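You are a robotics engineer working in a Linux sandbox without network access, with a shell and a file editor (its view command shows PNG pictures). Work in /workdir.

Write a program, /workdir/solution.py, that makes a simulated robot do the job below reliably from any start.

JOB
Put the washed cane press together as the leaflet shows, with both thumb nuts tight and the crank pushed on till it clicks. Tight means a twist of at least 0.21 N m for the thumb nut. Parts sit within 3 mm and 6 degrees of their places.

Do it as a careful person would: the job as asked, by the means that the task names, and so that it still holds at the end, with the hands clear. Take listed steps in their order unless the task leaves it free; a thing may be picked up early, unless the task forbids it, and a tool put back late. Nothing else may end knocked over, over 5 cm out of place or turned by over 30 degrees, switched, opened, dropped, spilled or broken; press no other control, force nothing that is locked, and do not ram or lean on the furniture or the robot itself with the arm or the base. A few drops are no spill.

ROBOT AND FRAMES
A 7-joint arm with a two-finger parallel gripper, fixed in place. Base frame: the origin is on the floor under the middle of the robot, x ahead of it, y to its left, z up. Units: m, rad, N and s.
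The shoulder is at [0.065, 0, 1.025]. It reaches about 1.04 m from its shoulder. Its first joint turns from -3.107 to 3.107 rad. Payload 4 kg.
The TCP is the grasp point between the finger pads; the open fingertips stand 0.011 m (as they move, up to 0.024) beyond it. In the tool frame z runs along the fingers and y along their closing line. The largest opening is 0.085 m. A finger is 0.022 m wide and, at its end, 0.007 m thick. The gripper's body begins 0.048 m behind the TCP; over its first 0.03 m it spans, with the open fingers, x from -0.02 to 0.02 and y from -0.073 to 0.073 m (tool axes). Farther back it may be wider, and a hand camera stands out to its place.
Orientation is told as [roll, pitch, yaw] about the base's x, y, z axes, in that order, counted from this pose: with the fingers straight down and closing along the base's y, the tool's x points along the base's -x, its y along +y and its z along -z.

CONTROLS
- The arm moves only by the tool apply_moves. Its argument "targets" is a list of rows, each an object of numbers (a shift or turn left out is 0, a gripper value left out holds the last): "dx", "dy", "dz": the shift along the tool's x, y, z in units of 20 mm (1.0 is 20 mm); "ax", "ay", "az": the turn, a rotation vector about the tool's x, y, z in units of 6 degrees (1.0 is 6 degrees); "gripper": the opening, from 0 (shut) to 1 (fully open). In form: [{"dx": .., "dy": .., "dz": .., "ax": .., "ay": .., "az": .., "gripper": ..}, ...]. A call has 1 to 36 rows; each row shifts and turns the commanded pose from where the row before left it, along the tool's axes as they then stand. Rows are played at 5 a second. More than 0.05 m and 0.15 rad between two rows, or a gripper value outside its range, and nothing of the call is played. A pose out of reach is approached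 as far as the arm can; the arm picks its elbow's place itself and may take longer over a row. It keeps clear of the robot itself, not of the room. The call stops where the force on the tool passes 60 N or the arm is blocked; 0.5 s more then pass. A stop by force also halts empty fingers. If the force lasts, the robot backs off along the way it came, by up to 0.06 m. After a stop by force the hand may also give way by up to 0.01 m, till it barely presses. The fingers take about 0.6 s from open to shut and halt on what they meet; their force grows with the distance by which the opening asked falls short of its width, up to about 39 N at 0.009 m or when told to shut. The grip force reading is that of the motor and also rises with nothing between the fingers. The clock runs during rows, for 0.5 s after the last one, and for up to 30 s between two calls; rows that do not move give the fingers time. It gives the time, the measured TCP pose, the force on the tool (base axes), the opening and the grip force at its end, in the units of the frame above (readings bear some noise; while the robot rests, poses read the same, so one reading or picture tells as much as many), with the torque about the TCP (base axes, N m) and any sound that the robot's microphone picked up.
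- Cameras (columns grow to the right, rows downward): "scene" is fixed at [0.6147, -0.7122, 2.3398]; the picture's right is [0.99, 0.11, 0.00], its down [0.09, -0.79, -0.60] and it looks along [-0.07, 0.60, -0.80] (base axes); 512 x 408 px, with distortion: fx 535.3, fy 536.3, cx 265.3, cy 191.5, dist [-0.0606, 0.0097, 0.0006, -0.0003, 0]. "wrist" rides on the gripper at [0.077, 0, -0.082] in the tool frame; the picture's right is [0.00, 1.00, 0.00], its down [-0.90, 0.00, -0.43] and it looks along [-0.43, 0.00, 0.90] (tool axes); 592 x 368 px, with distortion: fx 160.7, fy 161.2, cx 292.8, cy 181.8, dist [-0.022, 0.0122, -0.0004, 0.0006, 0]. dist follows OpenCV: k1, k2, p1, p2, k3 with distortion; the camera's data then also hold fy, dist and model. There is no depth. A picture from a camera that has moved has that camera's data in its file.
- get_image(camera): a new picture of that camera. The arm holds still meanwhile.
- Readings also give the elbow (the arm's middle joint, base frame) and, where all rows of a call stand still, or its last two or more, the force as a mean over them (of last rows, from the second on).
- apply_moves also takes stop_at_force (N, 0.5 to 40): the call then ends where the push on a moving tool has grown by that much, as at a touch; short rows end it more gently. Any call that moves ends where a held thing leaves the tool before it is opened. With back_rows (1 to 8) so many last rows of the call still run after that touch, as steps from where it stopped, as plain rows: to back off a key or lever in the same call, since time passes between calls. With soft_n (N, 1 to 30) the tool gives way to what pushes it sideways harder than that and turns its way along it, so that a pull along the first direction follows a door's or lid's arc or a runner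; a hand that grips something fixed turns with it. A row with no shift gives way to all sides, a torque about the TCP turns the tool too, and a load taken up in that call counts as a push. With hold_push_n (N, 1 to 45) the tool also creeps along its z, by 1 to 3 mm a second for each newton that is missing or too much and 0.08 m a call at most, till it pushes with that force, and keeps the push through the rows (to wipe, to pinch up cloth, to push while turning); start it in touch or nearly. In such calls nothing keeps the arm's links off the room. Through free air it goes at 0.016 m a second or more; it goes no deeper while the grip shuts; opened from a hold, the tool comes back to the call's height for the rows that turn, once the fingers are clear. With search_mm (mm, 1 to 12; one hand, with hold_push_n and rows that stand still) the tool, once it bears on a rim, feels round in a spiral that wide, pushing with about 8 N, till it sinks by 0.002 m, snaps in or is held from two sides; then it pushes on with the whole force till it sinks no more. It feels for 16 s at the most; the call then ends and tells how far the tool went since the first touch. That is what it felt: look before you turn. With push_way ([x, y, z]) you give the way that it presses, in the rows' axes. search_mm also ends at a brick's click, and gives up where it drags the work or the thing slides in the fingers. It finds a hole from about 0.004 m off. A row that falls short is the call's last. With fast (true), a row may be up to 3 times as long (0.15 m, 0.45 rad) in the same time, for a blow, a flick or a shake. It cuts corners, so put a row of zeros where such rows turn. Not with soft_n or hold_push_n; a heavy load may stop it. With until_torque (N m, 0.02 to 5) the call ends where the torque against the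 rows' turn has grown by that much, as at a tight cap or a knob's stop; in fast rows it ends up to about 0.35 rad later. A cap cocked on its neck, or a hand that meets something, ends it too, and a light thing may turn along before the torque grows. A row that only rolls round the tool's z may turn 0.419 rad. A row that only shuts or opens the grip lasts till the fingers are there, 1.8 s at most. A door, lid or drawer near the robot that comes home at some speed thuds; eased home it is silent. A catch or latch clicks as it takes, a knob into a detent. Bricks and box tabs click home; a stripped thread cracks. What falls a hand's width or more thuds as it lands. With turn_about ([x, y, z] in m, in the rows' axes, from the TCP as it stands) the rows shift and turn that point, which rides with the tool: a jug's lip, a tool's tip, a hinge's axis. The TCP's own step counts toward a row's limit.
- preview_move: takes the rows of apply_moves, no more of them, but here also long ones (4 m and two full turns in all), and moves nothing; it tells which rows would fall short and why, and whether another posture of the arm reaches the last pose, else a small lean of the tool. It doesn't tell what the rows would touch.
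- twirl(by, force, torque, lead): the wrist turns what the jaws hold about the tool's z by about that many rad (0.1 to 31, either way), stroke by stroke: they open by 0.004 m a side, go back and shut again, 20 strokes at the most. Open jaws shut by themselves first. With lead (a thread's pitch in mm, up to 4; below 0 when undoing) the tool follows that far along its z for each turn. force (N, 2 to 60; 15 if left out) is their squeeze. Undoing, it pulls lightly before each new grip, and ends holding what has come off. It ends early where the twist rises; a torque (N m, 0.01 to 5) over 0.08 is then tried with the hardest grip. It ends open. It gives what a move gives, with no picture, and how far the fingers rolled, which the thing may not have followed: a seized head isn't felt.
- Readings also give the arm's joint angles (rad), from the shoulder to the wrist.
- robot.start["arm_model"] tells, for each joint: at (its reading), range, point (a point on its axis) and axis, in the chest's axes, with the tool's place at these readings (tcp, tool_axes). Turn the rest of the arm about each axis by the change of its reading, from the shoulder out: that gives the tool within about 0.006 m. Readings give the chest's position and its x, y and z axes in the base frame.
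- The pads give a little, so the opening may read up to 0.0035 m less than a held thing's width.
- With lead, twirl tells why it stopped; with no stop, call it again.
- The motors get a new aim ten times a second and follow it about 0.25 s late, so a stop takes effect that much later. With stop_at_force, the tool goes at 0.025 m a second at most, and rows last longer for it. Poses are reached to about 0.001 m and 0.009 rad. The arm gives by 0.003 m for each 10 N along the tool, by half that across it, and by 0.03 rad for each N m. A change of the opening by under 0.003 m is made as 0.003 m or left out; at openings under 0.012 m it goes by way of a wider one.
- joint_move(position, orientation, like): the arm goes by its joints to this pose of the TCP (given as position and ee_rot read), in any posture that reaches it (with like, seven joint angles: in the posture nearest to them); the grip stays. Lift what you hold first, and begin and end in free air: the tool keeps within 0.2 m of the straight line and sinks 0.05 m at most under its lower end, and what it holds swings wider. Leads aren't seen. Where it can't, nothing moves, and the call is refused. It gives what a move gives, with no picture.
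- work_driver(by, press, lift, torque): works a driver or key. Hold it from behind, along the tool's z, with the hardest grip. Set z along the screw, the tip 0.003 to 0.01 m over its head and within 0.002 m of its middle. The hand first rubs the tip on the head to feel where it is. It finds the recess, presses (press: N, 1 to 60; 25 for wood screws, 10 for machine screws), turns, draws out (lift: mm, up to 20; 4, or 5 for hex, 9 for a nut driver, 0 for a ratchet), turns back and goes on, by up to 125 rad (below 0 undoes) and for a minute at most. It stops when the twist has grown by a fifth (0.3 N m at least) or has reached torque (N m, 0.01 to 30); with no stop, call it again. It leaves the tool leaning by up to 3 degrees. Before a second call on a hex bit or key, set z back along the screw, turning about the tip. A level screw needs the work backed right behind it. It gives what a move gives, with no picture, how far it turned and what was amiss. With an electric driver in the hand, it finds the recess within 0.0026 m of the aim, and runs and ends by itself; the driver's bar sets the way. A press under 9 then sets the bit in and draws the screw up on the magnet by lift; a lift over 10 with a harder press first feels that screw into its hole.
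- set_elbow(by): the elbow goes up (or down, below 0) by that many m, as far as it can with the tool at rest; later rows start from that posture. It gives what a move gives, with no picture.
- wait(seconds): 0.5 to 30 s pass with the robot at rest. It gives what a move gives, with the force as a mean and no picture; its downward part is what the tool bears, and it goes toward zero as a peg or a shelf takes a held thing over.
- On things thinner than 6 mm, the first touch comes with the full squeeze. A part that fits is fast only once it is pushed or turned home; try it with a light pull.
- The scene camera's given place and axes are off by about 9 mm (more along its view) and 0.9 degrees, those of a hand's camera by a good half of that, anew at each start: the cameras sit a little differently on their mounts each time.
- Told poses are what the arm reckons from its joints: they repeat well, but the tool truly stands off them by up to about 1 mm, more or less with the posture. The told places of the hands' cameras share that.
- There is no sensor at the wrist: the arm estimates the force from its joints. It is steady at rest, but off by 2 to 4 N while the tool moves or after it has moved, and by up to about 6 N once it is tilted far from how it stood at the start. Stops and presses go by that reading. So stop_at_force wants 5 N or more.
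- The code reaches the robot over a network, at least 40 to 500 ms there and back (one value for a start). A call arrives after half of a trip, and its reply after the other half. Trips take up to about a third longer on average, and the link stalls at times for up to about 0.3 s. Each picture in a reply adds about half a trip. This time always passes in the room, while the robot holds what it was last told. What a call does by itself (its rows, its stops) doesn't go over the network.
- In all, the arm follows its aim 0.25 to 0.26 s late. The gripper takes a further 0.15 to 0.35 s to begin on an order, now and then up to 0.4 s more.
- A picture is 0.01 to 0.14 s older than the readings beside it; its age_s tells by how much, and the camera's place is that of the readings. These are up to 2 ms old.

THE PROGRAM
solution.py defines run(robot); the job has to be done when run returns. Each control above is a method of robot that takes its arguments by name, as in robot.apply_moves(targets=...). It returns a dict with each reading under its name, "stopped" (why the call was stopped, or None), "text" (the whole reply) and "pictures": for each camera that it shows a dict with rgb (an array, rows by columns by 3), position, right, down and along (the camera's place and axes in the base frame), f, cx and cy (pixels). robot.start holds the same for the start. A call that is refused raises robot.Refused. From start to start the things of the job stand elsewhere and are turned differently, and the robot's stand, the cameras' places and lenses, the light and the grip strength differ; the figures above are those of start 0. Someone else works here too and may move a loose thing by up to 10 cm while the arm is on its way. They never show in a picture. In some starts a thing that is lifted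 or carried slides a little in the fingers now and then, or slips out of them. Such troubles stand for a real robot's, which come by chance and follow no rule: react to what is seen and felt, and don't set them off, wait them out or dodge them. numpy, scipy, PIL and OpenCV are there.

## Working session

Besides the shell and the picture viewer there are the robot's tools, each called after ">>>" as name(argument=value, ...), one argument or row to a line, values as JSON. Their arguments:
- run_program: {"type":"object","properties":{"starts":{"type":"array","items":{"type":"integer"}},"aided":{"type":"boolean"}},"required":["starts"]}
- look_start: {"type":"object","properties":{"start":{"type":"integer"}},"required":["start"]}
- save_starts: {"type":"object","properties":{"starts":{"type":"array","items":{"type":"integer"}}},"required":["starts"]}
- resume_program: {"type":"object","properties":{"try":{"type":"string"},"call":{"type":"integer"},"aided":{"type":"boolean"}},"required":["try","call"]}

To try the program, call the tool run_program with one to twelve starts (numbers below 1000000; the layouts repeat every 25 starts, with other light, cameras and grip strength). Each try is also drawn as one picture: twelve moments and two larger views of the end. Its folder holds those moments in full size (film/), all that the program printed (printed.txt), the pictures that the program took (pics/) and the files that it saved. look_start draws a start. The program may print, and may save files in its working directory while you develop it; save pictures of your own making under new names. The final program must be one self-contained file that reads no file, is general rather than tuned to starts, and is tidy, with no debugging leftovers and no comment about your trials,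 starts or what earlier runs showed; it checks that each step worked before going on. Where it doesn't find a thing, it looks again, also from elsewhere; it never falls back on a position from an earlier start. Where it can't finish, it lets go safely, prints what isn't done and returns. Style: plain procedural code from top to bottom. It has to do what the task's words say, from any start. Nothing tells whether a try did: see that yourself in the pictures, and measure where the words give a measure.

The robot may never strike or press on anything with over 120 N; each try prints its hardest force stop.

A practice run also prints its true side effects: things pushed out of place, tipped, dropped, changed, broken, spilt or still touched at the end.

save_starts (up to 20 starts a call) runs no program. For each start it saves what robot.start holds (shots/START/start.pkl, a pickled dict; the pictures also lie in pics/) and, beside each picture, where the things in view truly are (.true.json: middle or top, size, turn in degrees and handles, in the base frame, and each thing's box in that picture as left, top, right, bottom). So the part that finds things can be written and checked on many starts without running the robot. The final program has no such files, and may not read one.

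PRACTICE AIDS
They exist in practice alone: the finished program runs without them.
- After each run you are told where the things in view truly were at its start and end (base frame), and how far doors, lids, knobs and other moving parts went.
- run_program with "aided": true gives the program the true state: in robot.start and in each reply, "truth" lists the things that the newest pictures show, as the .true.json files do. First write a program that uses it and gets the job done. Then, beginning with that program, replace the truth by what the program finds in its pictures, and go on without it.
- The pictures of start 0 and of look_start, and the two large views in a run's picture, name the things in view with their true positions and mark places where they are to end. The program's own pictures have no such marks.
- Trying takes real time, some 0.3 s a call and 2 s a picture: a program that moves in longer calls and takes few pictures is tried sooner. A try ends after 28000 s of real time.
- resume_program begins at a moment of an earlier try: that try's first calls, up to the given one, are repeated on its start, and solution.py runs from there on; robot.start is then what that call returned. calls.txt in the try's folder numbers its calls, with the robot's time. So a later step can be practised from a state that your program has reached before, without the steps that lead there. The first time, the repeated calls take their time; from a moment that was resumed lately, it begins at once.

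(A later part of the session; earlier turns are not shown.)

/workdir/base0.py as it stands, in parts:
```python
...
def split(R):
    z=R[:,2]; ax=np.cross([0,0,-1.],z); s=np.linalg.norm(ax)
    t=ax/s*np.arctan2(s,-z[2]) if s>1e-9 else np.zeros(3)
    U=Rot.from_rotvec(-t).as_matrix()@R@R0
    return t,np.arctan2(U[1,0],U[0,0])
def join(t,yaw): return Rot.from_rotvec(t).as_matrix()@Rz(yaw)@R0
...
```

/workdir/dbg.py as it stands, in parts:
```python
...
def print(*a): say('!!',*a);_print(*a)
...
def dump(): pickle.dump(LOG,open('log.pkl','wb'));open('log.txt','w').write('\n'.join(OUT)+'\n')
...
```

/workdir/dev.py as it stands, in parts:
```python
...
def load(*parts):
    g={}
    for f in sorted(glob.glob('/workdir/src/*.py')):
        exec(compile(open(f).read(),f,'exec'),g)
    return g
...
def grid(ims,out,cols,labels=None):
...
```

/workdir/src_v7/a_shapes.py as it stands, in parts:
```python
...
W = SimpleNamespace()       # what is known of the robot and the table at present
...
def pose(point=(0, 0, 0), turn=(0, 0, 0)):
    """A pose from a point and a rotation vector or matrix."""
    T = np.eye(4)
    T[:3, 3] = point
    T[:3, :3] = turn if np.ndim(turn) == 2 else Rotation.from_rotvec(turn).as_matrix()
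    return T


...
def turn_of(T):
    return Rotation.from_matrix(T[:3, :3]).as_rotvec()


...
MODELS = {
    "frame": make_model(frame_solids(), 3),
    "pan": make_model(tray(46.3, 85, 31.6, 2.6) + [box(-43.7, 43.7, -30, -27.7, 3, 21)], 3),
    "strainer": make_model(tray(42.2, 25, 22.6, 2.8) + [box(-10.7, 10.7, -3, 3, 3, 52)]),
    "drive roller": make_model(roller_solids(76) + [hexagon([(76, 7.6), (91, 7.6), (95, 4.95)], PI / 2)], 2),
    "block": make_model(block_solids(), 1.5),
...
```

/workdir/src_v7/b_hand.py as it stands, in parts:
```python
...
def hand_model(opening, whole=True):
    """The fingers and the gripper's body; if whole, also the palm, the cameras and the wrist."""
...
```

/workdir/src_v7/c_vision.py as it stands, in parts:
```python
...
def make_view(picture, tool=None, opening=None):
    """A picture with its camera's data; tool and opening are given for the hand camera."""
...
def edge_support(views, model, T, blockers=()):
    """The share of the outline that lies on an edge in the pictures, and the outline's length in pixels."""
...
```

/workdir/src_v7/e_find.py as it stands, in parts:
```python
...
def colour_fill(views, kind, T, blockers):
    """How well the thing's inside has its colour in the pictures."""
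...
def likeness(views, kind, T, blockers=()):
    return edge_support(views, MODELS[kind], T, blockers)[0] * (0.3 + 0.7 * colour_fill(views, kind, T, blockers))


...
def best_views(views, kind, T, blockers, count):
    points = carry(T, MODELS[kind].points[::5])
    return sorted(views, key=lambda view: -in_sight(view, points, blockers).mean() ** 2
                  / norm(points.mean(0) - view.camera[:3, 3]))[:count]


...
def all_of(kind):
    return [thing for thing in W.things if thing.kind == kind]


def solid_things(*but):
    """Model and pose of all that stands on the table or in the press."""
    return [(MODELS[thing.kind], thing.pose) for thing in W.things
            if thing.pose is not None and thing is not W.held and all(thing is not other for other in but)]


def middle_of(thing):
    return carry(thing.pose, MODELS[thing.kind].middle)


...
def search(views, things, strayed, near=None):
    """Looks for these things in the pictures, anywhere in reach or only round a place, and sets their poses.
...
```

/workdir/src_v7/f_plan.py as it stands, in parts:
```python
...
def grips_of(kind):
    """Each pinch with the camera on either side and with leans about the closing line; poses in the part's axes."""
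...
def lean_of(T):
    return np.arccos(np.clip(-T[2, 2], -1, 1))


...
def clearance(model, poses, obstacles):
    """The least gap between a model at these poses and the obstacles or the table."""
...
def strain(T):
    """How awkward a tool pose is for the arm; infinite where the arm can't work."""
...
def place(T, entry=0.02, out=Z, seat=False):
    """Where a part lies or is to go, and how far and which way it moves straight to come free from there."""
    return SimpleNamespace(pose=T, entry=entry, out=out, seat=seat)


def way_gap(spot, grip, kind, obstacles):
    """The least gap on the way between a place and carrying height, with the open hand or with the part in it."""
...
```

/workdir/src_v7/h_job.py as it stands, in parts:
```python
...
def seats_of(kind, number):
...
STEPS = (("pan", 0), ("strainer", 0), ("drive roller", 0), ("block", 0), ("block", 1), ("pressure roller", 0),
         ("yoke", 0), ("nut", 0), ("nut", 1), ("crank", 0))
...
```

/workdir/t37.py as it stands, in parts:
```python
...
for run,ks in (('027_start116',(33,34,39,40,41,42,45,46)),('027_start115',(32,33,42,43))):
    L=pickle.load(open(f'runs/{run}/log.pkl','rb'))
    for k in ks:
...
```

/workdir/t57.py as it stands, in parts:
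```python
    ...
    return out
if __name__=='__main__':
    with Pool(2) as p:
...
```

```bash
cd /workdir && grep -n -B8 -A4 "left the tool" runs/043_start171/log.txt | cut -c1-200; python - <<'E'
import pickle,glob,numpy as np
from dev import *
# table extent relative to frame: from scene pictures
import json
for s in (0,1,2):
    t=json.load(open(f'shots/{s}/pics/000_scene.true.json'));print([k for k in t]);print([ (x['name'],x['centre'],x.get('size')) for x in t['things']][:20])
E
```

```text
28-  #147 apply_moves {'stop_at_force': 6} stopped in row 8: the force on the tool changed by as much as was aske [-0.5, 0.3, -4.7] {}
29-  held[30] #149 0.58 moved [-0.0, -0.0, -0.2] [-0.0, -0.3, 0.0] open 47.7 -
30-  put [0.6, 0.5, 0.7][-0.1, 0.1, 0.0]
31-  seated[31] True 0.59 [0.5, 0.9, 0.3][-0.1, -0.2, 0.0] -
32-== block 153 t 284.4
33-  plan block ([0.0, 0.0, 27.0], [1.0, 0.0, 0.0], 'lean 6/6', True, '[55.0, 0.0, 123.0][0.0, -0.0, -0.0]')
34-  close_in[32..33] True -
35-  held[34] #170 0.74 moved [-0.2, -0.1, -0.0] [0.0, -0.3, -0.0] open 22.7 -
36:  #172 joint_move {} the held thing left the tool; the commanded pose is now the measured o [0.8, -0.4, -0.6] {'heard': 'thud'}
37-!! Setback: the block left the fingers
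38-  #173 apply_moves {}  [-0.1, -0.6, 0.0] {'heard': 'thud, thud, thud'}
39-  search [35, 36] True [('block', 0.3)]
40-  search [37, 38, 39, 40, 41, 42, 43] False [('block', 0.3)]
['time_s', 'things']
[('juice pan', [0.111, 0.568, 0.756], [0.093, 0.17, 0.032]), ('pulp strainer', [0.457, 0.532, 0.766], [0.085, 0.05, 0.052]), ('drive roller', [0.697, 0.284, 0.773], [0.048, 0.048, 0.163]), ('bearing block', [0.556, 0.507, 0.758], [0.023, 0.028, 0.037]), ('bearing block', [0.391, 0.239, 0.758], [0.023, 0.028, 0.037]), ('pressure roller', [0.748, 0.364, 0.773], [0.048, 0.048, 0.136]), ('top yoke', [0.485, 0.722, 0.767], [0.14, 0.084, 0.055]), ('thumb nut', [0.377, 0.475, 0.749], [0.032, 0.032, 0.018]), ('thumb nut', [0.287, 0.471, 0.749], [0.032, 0.032, 0.018]), ('press crank', [0.638, 0.154, 0.753], [0.108, 0.026, 0.098])]
['time_s', 'things']
[('juice pan', [0.281, 0.4, 0.756], [0.093, 0.17, 0.032]), ('pulp strainer', [0.408, 0.521, 0.766], [0.085, 0.05, 0.052]), ('drive roller', [0.599, 0.192, 0.773], [0.048, 0.048, 0.163]), ('bearing block', [0.569, 0.039, 0.758], [0.023, 0.028, 0.037]), ('bearing block', [0.48, 0.146, 0.758], [0.023, 0.028, 0.037]), ('pressure roller', [0.673, 0.25, 0.773], [0.048, 0.048, 0.136]), ('top yoke', [0.274, 0.692, 0.771], [0.14, 0.084, 0.055]), ('thumb nut', [0.159, 0.587, 0.749], [0.032, 0.032, 0.018]), ('thumb nut', [0.236, 0.558, 0.749], [0.032, 0.032, 0.018]), ('press crank', [0.727, 0.036, 0.753], [0.108, 0.026, 0.098])]
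['time_s', 'things']
[('juice pan', [0.356, 0.513, 0.756], [0.093, 0.17, 0.032]), ('pulp strainer', [0.46, 0.219, 0.766], [0.085, 0.05, 0.052]), ('drive roller', [0.496, -0.116, 0.773], [0.048, 0.048, 0.163]), ('bearing block', [0.343, 0.271, 0.758], [0.023, 0.028, 0.037]), ('bearing block', [0.645, 0.067, 0.758], [0.023, 0.028, 0.037]), ('pressure roller', [0.58, -0.161, 0.773], [0.048, 0.048, 0.136]), ('top yoke', [0.658, 0.339, 0.771], [0.14, 0.084, 0.055]), ('thumb nut', [0.45, 0.312, 0.749], [0.032, 0.032, 0.018]), ('thumb nut', [0.558, 0.209, 0.749], [0.032, 0.032, 0.018]), ('press crank', [0.345, -0.211, 0.753], [0.108, 0.026, 0.098])]
```

```bash
cd /workdir && python - <<'E'
import json,glob,re,numpy as np
for s,lo,hi in ((167,340,400),(174,160,260),(171,520,634)):
    calls=[l.split() for l in open(f'runs/042_start{s}/calls.txt')]
    print(s)
    pics=sorted(glob.glob(f'runs/042_start{s}/pics/*_wrist.json'),key=lambda f:int(f.split('/')[-1].split('_')[0]))
    print(list(json.load(open(pics[3])).keys()))
    print(' '.join(c[0]+':'+c[3][:2] for c in calls[lo:hi]))
    out=[]
    for f in pics:
        n=int(f.split('/')[-1].split('_')[0])
        if lo<=n<=hi+40: out.append((n,np.round(json.load(open(f))['position'],2).tolist()))
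    print(out)
E
```

```text
167
['position', 'right', 'down', 'along', 'f', 'cx', 'cy', 'fy', 'dist', 'model', 'age_s']
341:ap 342:ap 343:ap 344:ap 345:wa 346:ge 347:ap 348:jo 349:ap 350:ap 351:jo 352:ap 353:wa 354:ge 355:ap 356:jo 357:ap 358:wa 359:ge 360:ap 361:jo 362:wa 363:ge 364:jo 365:wa 366:ge 367:jo 368:wa 369:ge 370:jo 371:wa 372:ge 373:jo 374:wa 375:ge 376:jo 377:wa 378:ge 379:jo 380:wa 381:ge 382:jo 383:ap 384:ap 385:wa 386:ge 387:ap 388:jo 389:ap 390:wa 391:ge 392:ap 393:jo 394:ap 395:wa 396:ge 397:ap 398:jo 399:wa 400:ge
[(348, [0.73, 0.11, 0.89]), (353, [0.6, -0.1, 1.11]), (356, [0.6, -0.1, 1.1]), (363, [0.6, -0.1, 1.07]), (367, [0.6, -0.1, 1.1]), (374, [0.57, 0.35, 0.95]), (377, [0.57, 0.35, 0.89]), (383, [0.57, 0.35, 0.89]), (392, [0.56, 0.28, 1.09]), (397, [0.61, 0.15, 1.09]), (401, [0.24, -0.65, 1.12]), (404, [0.48, -0.53, 1.12]), (408, [0.63, -0.36, 1.12]), (411, [0.72, -0.14, 1.12]), (414, [0.73, 0.1, 1.12]), (417, [0.65, 0.32, 1.12]), (420, [0.48, 0.53, 1.12]), (425, [0.34, -0.24, 0.94]), (431, [0.36, -0.26, 1.09]), (436, [0.25, -0.35, 1.09]), (440, [0.24, -0.65, 1.12])]
174
['position', 'right', 'down', 'along', 'f', 'cx', 'cy', 'fy', 'dist', 'model', 'age_s']
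161:ap 162:ap 163:wa 164:ge 165:ap 166:ap 167:ap 168:ap 169:ap 170:ap 171:wa 172:ge 173:ap 174:ap 175:jo 176:ap 177:wa 178:ge 179:ap 180:jo 181:ap 182:wa 183:ge 184:ap 185:jo 186:ap 187:ap 188:wa 189:ge 190:ap 191:jo 192:ap 193:ap 194:wa 195:ge 196:ap 197:wa 198:ge 199:ap 200:ap 201:ap 202:ap 203:ap 204:ap 205:wa 206:ge 207:ap 208:jo 209:ap 210:ap 211:ap 212:jo 213:ap 214:wa 215:ge 216:ap 217:jo 218:ap 219:wa 220:ge 221:ap 222:jo 223:wa 224:ge 225:jo 226:wa 227:ge 228:jo 229:wa 230:ge 231:jo 232:wa 233:ge 234:jo 235:wa 236:ge 237:jo 238:wa 239:ge 240:jo 241:wa 242:ge 243:jo 244:wa 245:ge 246:jo 247:wa 248:ge 249:jo 250:wa 251:ge 252:jo 253:wa 254:ge 255:jo 256:wa 257:ge 258:jo 259:wa 260:ge
[(161, [0.62, 0.23, 1.05]), (166, [0.62, 0.23, 1.04]), (174, [0.62, 0.23, 0.95]), (179, [0.62, 0.23, 0.98]), (186, [0.27, 0.28, 0.96]), (191, [0.27, 0.28, 0.9]), (200, [0.27, 0.28, 0.9]), (206, [0.32, 0.3, 1.09]), (212, [0.41, 0.19, 1.09]), (219, [0.3, 0.26, 0.87]), (226, [0.42, 0.05, 0.87]), (229, [0.42, 0.05, 0.8]), (237, [0.42, 0.05, 0.81]), (247, [0.36, 0.45, 1.09]), (253, [0.46, 0.35, 1.09]), (257, [0.62, -0.38, 1.12]), (260, [0.73, -0.13, 1.12]), (264, [0.73, 0.11, 1.12]), (267, [0.65, 0.33, 1.12]), (270, [0.5, 0.51, 1.12]), (273, [0.3, 0.63, 1.12]), (276, [0.08, 0.68, 1.12]), (280, [0.47, -0.28, 1.12]), (283, [0.55, -0.09, 1.12]), (286, [0.55, 0.08, 1.12]), (289, [0.5, 0.24, 1.12]), (292, [0.39, 0.38, 1.12]), (295, [0.24, 0.46, 1.12]), (298, [0.07, 0.5, 1.12])]
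171
['position', 'right', 'down', 'along', 'f', 'cx', 'cy', 'fy', 'dist', 'model', 'age_s']
521:jo 522:ap 523:ap 524:wa 525:ge 526:ap 527:wa 528:ge 529:ap 530:jo 531:ap 532:ap 533:wa 534:ge 535:ap 536:wa 537:ge 538:ap 539:jo 540:wa 541:ge 542:jo 543:wa 544:ge 545:jo 546:ap 547:ap 548:wa 549:ge 550:ap 551:wa 552:ge 553:ap 554:jo 555:ap 556:ap 557:wa 558:ge 559:ap 560:wa 561:ge 562:ap 563:jo 564:wa 565:ge 566:jo 567:wa 568:ge 569:jo 570:ap 571:ap 572:wa 573:ge 574:ap 575:wa 576:ge 577:ap 578:jo 579:ap 580:ap 581:wa 582:ge 583:ap 584:wa 585:ge 586:ap 587:jo 588:wa 589:ge 590:jo 591:wa 592:ge 593:jo 594:ap 595:ap 596:wa 597:ge 598:ap 599:wa 600:ge 601:ap 602:jo 603:ap 604:ap 605:wa 606:ge 607:ap 608:wa 609:ge 610:ap 611:jo 612:wa 613:ge 614:jo 615:wa 616:ge 617:jo 618:ap 619:ap 620:wa 621:ge 622:ap 623:wa 624:ge 625:ap 626:jo 627:ap 628:ap 629:wa 630:ge 631:ap 632:wa 633:ge 634:ap
[(522, [0.55, -0.47, 0.92]), (525, [0.55, -0.47, 0.88]), (532, [0.45, -0.66, 0.95]), (535, [0.45, -0.66, 0.89]), (543, [0.45, -0.66, 0.89]), (553, [0.55, -0.47, 0.92]), (556, [0.55, -0.47, 0.88]), (562, [0.59, 0.0, 1.09]), (565, [0.57, -0.14, 1.09]), (569, [0.58, -0.06, 1.09]), (572, [0.54, -0.2, 1.09]), (577, [0.55, -0.47, 0.92]), (580, [0.55, -0.47, 0.88]), (587, [0.55, -0.47, 0.92]), (590, [0.55, -0.47, 0.88]), (594, [0.58, -0.06, 1.09]), (597, [0.54, -0.2, 1.09]), (602, [0.55, -0.47, 0.92]), (605, [0.55, -0.47, 0.88]), (611, [0.55, -0.47, 0.92]), (614, [0.55, -0.47, 0.88]), (619, [0.58, -0.06, 1.09]), (622, [0.55, -0.2, 1.09]), (627, [0.55, -0.47, 0.92]), (630, [0.55, -0.47, 0.88]), (636, [0.55, -0.47, 0.92]), (639, [0.55, -0.47, 0.88]), (643, [0.58, -0.06, 1.09]), (647, [0.54, -0.2, 1.09]), (652, [0.55, -0.47, 0.92]), (655, [0.55, -0.47, 0.88]), (661, [0.55, -0.47, 0.92]), (664, [0.55, -0.47,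 0.88]), (668, [0.58, -0.06, 1.09]), (671, [0.54, -0.2, 1.09])]
```

```bash
cd /workdir && python - <<'E'
from dev import *
ims=[];lab=[]
for s,ns in ((171,(562,565)),(167,(408,411,425,431))):
    for n in ns:
        ims.append(cv2.imread(f'runs/042_start{s}/pics/{n:03d}_wrist.png')[...,::-1]);lab.append(f'{s}:{n}')
grid(ims,'v/g1.png',2,lab)
E
```

```text
(no output)
```

View /workdir/v/g1.png

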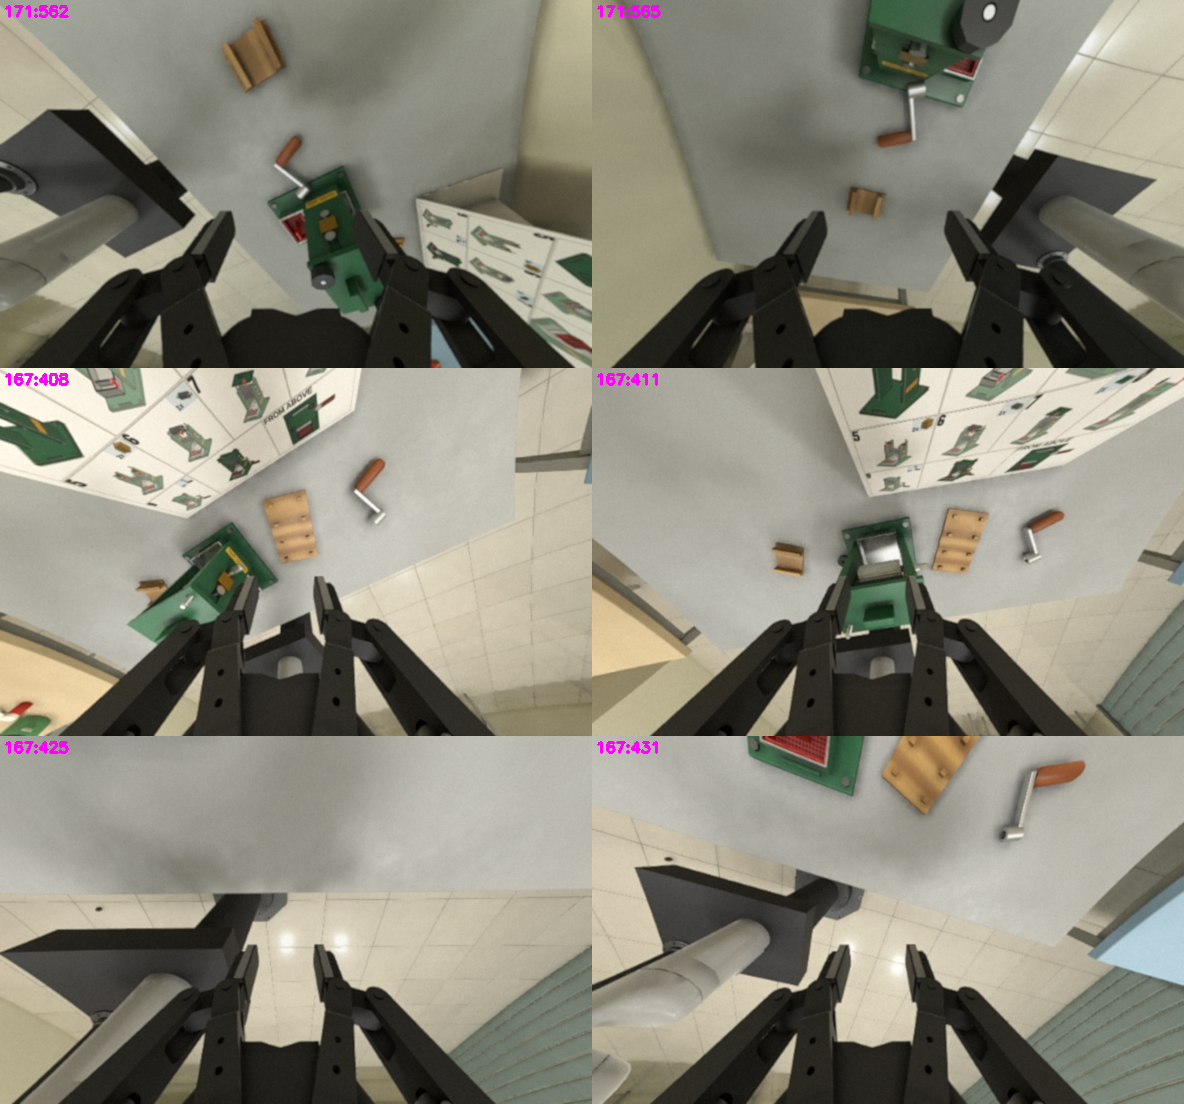

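```bash
cd /workdir && ls runs/043_start167/*.pkl runs/043_start171/*.pkl | tr '\n' ' '; cat > t58.py <<'E'
from dev import *
def restore(f):
    vars(W).update(pickle.load(open(f,'rb')))
def view_of(run,n,opening=.085):
    j=json.load(open(f'runs/{run}/pics/{n:03d}_wrist.json'));j['rgb']=cv2.imread(f'runs/{run}/pics/{n:03d}_wrist.png')[...,::-1]
    cam=pose(j['position'],Rotation.from_matrix(np.column_stack([j['right'],j['down'],j['along']])).as_matrix())
    return make_view(j,cam@inv(TOLD),opening)
def told(run):
    L=pickle.load(open(f'runs/{run}/log.pkl','rb'))[3];j=L['pic']
    return inv(L['tool'])@pose(j['position'],Rotation.from_matrix(np.column_stack([j['right'],j['down'],j['along']])).as_matrix())
if __name__=='__main__':
    TOLD=told('043_start167')
    fs=sorted(glob.glob('runs/043_start167/state_*.pkl'),key=lambda f:int(f.split('_')[-1][:-4]));print(fs)
    restore(fs[7])
    print([(t.kind,t.fixed,None if t.pose is None else middle_of(t).round(3).tolist()) for t in W.things if t.kind=='nut'])
    nut=max(all_of('nut'),key=lambda t:middle_of(t)[1])
    views=[view_of('042_start167',n,.0455) for n in (401,404,408,411,414,417,420)]
    search(views,[nut],True);print(middle_of(nut),nut.askew,np.degrees(turn_of(nut.pose)))
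    b=solid_things(nut);c=best_views(views,'nut',nut.pose,b,4)
    print(likeness(c,'nut',nut.pose,b),edge_support(c,MODELS['nut'],nut.pose,b),colour_fill(c,'nut',nut.pose,b))
    views=[view_of('042_start167',n,.0455) for n in (431,436)]
    search(views,[nut],True,middle_of(nut));print(middle_of(nut),nut.askew,np.degrees(turn_of(nut.pose)))
    c=views
    print(likeness(c,'nut',nut.pose,b),edge_support(c,MODELS['nut'],nut.pose,b),colour_fill(c,'nut',nut.pose,b))
E
python t58.py; grep -h "  search" runs/0[34]*/log.txt | grep -v "yoke r" | grep -o "('[a-z *]*', 0\.[0-9]*)" | sort | tr '\n' ' '
```

```text
runs/043_start167/log.pkl runs/043_start167/state_115.pkl runs/043_start167/state_156.pkl runs/043_start167/state_195.pkl runs/043_start167/state_236.pkl runs/043_start167/state_272.pkl runs/043_start167/state_309.pkl runs/043_start167/state_34.pkl runs/043_start167/state_394.pkl runs/043_start167/state_483.pkl runs/043_start167/state_556.pkl runs/043_start167/state_75.pkl runs/043_start171/log.pkl runs/043_start171/state_111.pkl runs/043_start171/state_153.pkl runs/043_start171/state_33.pkl runs/043_start171/state_73.pkl runs/043_start171/state_745.pkl ['runs/043_start167/state_34.pkl', 'runs/043_start167/state_75.pkl', 'runs/043_start167/state_115.pkl', 'runs/043_start167/state_156.pkl', 'runs/043_start167/state_195.pkl', 'runs/043_start167/state_236.pkl', 'runs/043_start167/state_272.pkl', 'runs/043_start167/state_309.pkl', 'runs/043_start167/state_394.pkl', 'runs/043_start167/state_483.pkl', 'runs/043_start167/state_556.pkl']
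[('nut', False, [0.501, 0.318, 0.749]), ('nut', False, [0.545, 0.002, 0.749])]
('block', 0.3) ('block', 0.3) ('block', 0.3) ('block', 0.3) ('block', 0.3) ('block', 0.3) ('block', 0.3) ('block', 0.3) ('block', 0.3) ('block', 0.3) ('block', 0.3) ('block', 0.3) ('block', 0.3) ('block', 0.3) ('block', 0.3) ('block', 0.3) ('block', 0.3) ('block', 0.3) ('block', 0.3) ('block', 0.3) ('block', 0.3) ('block', 0.3) ('block', 0.3) ('block', 0.3) ('block', 0.3) ('block', 0.3) ('block', 0.3) ('block', 0.3) ('block', 0.3) ('block', 0.3) ('block', 0.3) ('block', 0.3) ('block', 0.3) ('block', 0.34) ('block', 0.44) ('block', 0.46) ('block', 0.46) ('block', 0.5) ('block', 0.54) ('block', 0.57) ('block', 0.64) ('cradle', 0.66) ('crank', 0.3) ('crank', 0.3) ('crank', 0.66) ('crank', 0.68) ('crank', 0.7) ('crank', 0.7) ('crank', 0.7) ('crank', 0.71) ('crank', 0.71) ('crank', 0.73) ('crank', 0.73) ('crank', 0.75) ('crank*', 0.65) ('nut', 0.32) ('nut', 0.35) ('nut', 0.35) ('nut', 0.48) ('nut', 0.48) ('nut', 0.48) ('nut', 0.48) ('nut', 0.49) ('nut', 0.49) ('nut', 0.49) ('nut', 0.49) ('nut', 0.49) ('nut', 0.49) ('nut', 0.49) ('nut', 0.49) ('nut', 0.49) ('nut', 0.49) ('nut', 0.49) ('nut', 0.49) ('nut', 0.49) ('nut', 0.49) ('nut', 0.5) ('nut', 0.5) ('nut', 0.5) ('nut', 0.5) ('nut', 0.5) ('nut', 0.5) ('nut', 0.5) ('nut', 0.5) ('nut', 0.5) ('nut', 0.5) ('nut', 0.5) ('nut', 0.5) ('nut', 0.5) ('nut', 0.5) ('nut', 0.5) ('nut', 0.5) ('nut', 0.5) ('nut', 0.5) ('nut', 0.5) ('nut', 0.5) ('nut', 0.5) ('nut', 0.5) ('nut', 0.5) ('nut', 0.51) ('nut', 0.51) ('nut', 0.51) ('nut', 0.51) ('nut', 0.51) ('nut', 0.51) ('nut', 0.51) ('nut', 0.51) ('nut', 0.51) ('nut', 0.51) ('nut', 0.51) ('nut', 0.51) ('nut', 0.51) ('nut', 0.51) ('nut', 0.51) ('nut', 0.51) ('nut', 0.52) ('nut', 0.52) ('nut', 0.52) ('nut', 0.66) ('nut',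 0.67) ('nut', 0.7) ('nut', 0.76) ('nut', 0.77) ('nut', 0.8) ('nut', 0.8) ('nut', 0.8) ('nut', 0.81) ('nut', 0.82) ('pan', 0.42) ('pan', 0.43) ('pan', 0.46) ('pan', 0.47) ('pan', 0.51) ('pan', 0.52) ('pan', 0.55) ('pan', 0.59) ('pan', 0.62) ('pan', 0.62) ('pan', 0.63) ('pan', 0.64) ('pan', 0.66) ('pan*', 0.53) ('pressu', 0.56) ('strain', 0.54) ('strain', 0.54) ('strain', 0.57) ('strain', 0.59) ('strain', 0.62) ('strain', 0.64) ('strain', 0.67) ('strain', 0.67) ('strain', 0.67) ('strain', 0.67) ('strain', 0.68) ('strain', 0.68) ('strain', 0.68) ('strain', 0.68) ('strain', 0.68) ('strain', 0.69) ('yoke', 0.53) ('yoke', 0.55) ('yoke', 0.55) ('yoke', 0.55) ('yoke', 0.67) ('yoke', 0.74) ('yoke', 0.74) ('yoke', 0.75) ('yoke', 0.82) Traceback (most recent call last):
  File "/workdir/t58.py", line 18, in <module>
    search(views,[nut],True);print(middle_of(nut),nut.askew,np.degrees(turn_of(nut.pose)))
                                   ~~~~~~~~~^^^^^
  File "/workdir/src/e_find.py", line 156, in middle_of
    return carry(thing.pose, MODELS[thing.kind].middle)
  File "/workdir/src/a_shapes.py", line 38, in carry
    return np.asarray(points) @ T[:3, :3].T + T[:3, 3]
                                ~^^^^^^^^
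TypeError: 'NoneType' object is not subscriptable
```

```bash
cd /workdir && cat > t59.py <<'E'
from dev import *
import t58
from t58 import restore,view_of,told
t58.TOLD=told('043_start171')
restore('runs/043_start171/state_153.pkl')
def assemble():
    for kind,n in STEPS[:-1]:
        t=[t for t in all_of(kind) if not t.fixed]
        if kind in('pan','strainer','drive roller') or not t: continue
        t[0].pose=seats_of(kind,n)[0].pose;t[0].fixed=True
        if kind=='nut': t[0].pose=pose(-.007*Z)@t[0].pose
assemble()
crank=all_of('crank')[0]
views=[view_of('042_start171',n) for n in (562,565)]
search(views,[crank],True,np.array([.53,-.07,1]));print(middle_of(crank),crank.askew,np.degrees(turn_of(inv(W.frame)@crank.pose)),(inv(W.frame)@crank.pose)[:3,3])
pickle.dump(dict(vars(W)),open('crank171.pkl','wb'))
obst=solid_things(crank)
for g in grips_of('crank'):
    s=strain(crank.pose@g.pose)
    if s<np.inf:
        gp=way_gap(place(crank.pose),g,'crank',obst)
        T=crank.pose@g.pose
        if g.point[1]>0: print((g.point*1e3).round(),'lean %.0f'%np.degrees(lean_of(T)),'gap %.1f'%(gp*1e3),'hand %.1f'%(1e3*clearance(hand_model(g.opening),[T],obst)), 'part',[round(1e3*clearance(MODELS['crank'],[pose(h*Z)@crank.pose],obst),1) for h in (0,.035,.065,.095,.125,.155,.185,.215)])
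E
python t59.py
```

```text
[ 0.53594289 -0.11444819  0.76889404] True [ -7.32650784   4.76121182 111.79065827] [-0.0782086  -0.04445591  0.03519979]
[50. 82.  0.] lean 35 gap 2.0 hand 22.3 part [np.float64(4.2), np.float64(4.1), np.float64(4.0), np.float64(4.1), np.float64(4.2), np.float64(-0.2), np.float64(-0.6), np.float64(11.1)]
[50. 82.  0.] lean 29 gap 1.8 hand 22.6 part [np.float64(4.2), np.float64(4.1), np.float64(4.0), np.float64(4.1), np.float64(4.2), np.float64(-0.2), np.float64(-0.6), np.float64(11.1)]
[50. 82.  0.] lean 23 gap 1.8 hand 22.8 part [np.float64(4.2), np.float64(4.1), np.float64(4.0), np.float64(4.1), np.float64(4.2), np.float64(-0.2), np.float64(-0.6), np.float64(11.1)]
[50. 82.  0.] lean 17 gap 1.8 hand 23.0 part [np.float64(4.2), np.float64(4.1), np.float64(4.0), np.float64(4.1), np.float64(4.2), np.float64(-0.2), np.float64(-0.6), np.float64(11.1)]
[50. 82.  0.] lean 11 gap 1.9 hand 23.1 part [np.float64(4.2), np.float64(4.1), np.float64(4.0), np.float64(4.1), np.float64(4.2), np.float64(-0.2), np.float64(-0.6), np.float64(11.1)]
[50. 82.  0.] lean 5 gap 2.1 hand 23.2 part [np.float64(4.2), np.float64(4.1), np.float64(4.0), np.float64(4.1), np.float64(4.2), np.float64(-0.2), np.float64(-0.6), np.float64(11.1)]
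[50. 82.  0.] lean 1 gap 2.4 hand 22.8 part [np.float64(4.2), np.float64(4.1), np.float64(4.0), np.float64(4.1), np.float64(4.2), np.float64(-0.2), np.float64(-0.6), np.float64(11.1)]
[50. 82.  0.] lean 7 gap 2.4 hand 20.6 part [np.float64(4.2), np.float64(4.1), np.float64(4.0), np.float64(4.1), np.float64(4.2), np.float64(-0.2), np.float64(-0.6), np.float64(11.1)]
[50. 82.  0.] lean 13 gap 2.4 hand 20.7 part [np.float64(4.2), np.float64(4.1), np.float64(4.0), np.float64(4.1), np.float64(4.2), np.float64(-0.2), np.float64(-0.6), np.float64(11.1)]
[50. 82.  0.] lean 19 gap 2.4 hand 20.8 part [np.float64(4.2), np.float64(4.1), np.float64(4.0), np.float64(4.1), np.float64(4.2), np.float64(-0.2), np.float64(-0.6), np.float64(11.1)]
[50. 82.  0.] lean 25 gap 2.4 hand 20.9 part [np.float64(4.2), np.float64(4.1), np.float64(4.0), np.float64(4.1), np.float64(4.2), np.float64(-0.2), np.float64(-0.6), np.float64(11.1)]
[50. 82.  0.] lean 31 gap 2.4 hand 20.9 part [np.float64(4.2), np.float64(4.1), np.float64(4.0), np.float64(4.1), np.float64(4.2), np.float64(-0.2), np.float64(-0.6), np.float64(11.1)]
[50. 82.  0.] lean 37 gap 2.4 hand 20.9 part [np.float64(4.2), np.float64(4.1), np.float64(4.0), np.float64(4.1), np.float64(4.2), np.float64(-0.2), np.float64(-0.6), np.float64(11.1)]
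[50. 82.  0.] lean 43 gap 7.1 hand 21.0 part [np.float64(4.2), np.float64(4.1), np.float64(4.0), np.float64(4.1), np.float64(4.2), np.float64(-0.2), np.float64(-0.6), np.float64(11.1)]
[50. 82.  0.] lean 49 gap -1000.0 hand 21.1 part [np.float64(4.2), np.float64(4.1), np.float64(4.0), np.float64(4.1), np.float64(4.2), np.float64(-0.2), np.float64(-0.6), np.float64(11.1)]
[50. 82.  0.] lean 41 gap 2.3 hand 22.0 part [np.float64(4.2), np.float64(4.1), np.float64(4.0), np.float64(4.1), np.float64(4.2), np.float64(-0.2), np.float64(-0.6), np.float64(11.1)]
[50. 82.  0.] lean 35 gap 2.0 hand 22.3 part [np.float64(4.2), np.float64(4.1), np.float64(4.0), np.float64(4.1), np.float64(4.2), np.float64(-0.2), np.float64(-0.6), np.float64(11.1)]
[50. 82.  0.] lean 29 gap 1.8 hand 22.6 part [np.float64(4.2), np.float64(4.1), np.float64(4.0), np.float64(4.1), np.float64(4.2), np.float64(-0.2), np.float64(-0.6), np.float64(11.1)]
[50. 82.  0.] lean 23 gap 1.8 hand 22.8 part [np.float64(4.2), np.float64(4.1), np.float64(4.0), np.float64(4.1), np.float64(4.2), np.float64(-0.2), np.float64(-0.6), np.float64(11.1)]
[50. 82.  0.] lean 17 gap 1.8 hand 23.0 part [np.float64(4.2), np.float64(4.1), np.float64(4.0), np.float64(4.1), np.float64(4.2), np.float64(-0.2), np.float64(-0.6), np.float64(11.1)]
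[50. 82.  0.] lean 11 gap 1.9 hand 23.1 part [np.float64(4.2), np.float64(4.1), np.float64(4.0), np.float64(4.1), np.float64(4.2), np.float64(-0.2), np.float64(-0.6), np.float64(11.1)]
[50. 82.  0.] lean 5 gap 2.1 hand 23.2 part [np.float64(4.2), np.float64(4.1), np.float64(4.0), np.float64(4.1), np.float64(4.2), np.float64(-0.2), np.float64(-0.6), np.float64(11.1)]
[50. 82.  0.] lean 1 gap 2.4 hand 22.8 part [np.float64(4.2), np.float64(4.1), np.float64(4.0), np.float64(4.1), np.float64(4.2), np.float64(-0.2), np.float64(-0.6), np.float64(11.1)]
[50. 82.  0.] lean 7 gap 2.4 hand 20.6 part [np.float64(4.2), np.float64(4.1), np.float64(4.0), np.float64(4.1), np.float64(4.2), np.float64(-0.2), np.float64(-0.6), np.float64(11.1)]
[50. 82.  0.] lean 13 gap 2.4 hand 20.7 part [np.float64(4.2), np.float64(4.1), np.float64(4.0), np.float64(4.1), np.float64(4.2), np.float64(-0.2), np.float64(-0.6), np.float64(11.1)]
[50. 82.  0.] lean 19 gap 2.4 hand 20.8 part [np.float64(4.2), np.float64(4.1), np.float64(4.0), np.float64(4.1), np.float64(4.2), np.float64(-0.2), np.float64(-0.6), np.float64(11.1)]
[50. 82.  0.] lean 25 gap 2.4 hand 20.9 part [np.float64(4.2), np.float64(4.1), np.float64(4.0), np.float64(4.1), np.float64(4.2), np.float64(-0.2), np.float64(-0.6), np.float64(11.1)]
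[50. 82.  0.] lean 31 gap 2.4 hand 20.9 part [np.float64(4.2), np.float64(4.1), np.float64(4.0), np.float64(4.1), np.float64(4.2), np.float64(-0.2), np.float64(-0.6), np.float64(11.1)]
[50. 82.  0.] lean 37 gap 2.4 hand 20.9 part [np.float64(4.2), np.float64(4.1), np.float64(4.0), np.float64(4.1), np.float64(4.2), np.float64(-0.2), np.float64(-0.6), np.float64(11.1)]
[50. 82.  0.] lean 43 gap 7.1 hand 21.0 part [np.float64(4.2), np.float64(4.1), np.float64(4.0), np.float64(4.1), np.float64(4.2), np.float64(-0.2), np.float64(-0.6), np.float64(11.1)]
[50. 82.  0.] lean 49 gap -1000.0 hand 20.4 part [np.float64(4.2), np.float64(4.1), np.float64(4.0), np.float64(4.1), np.float64(4.2), np.float64(-0.2), np.float64(-0.6), np.float64(11.1)]
```

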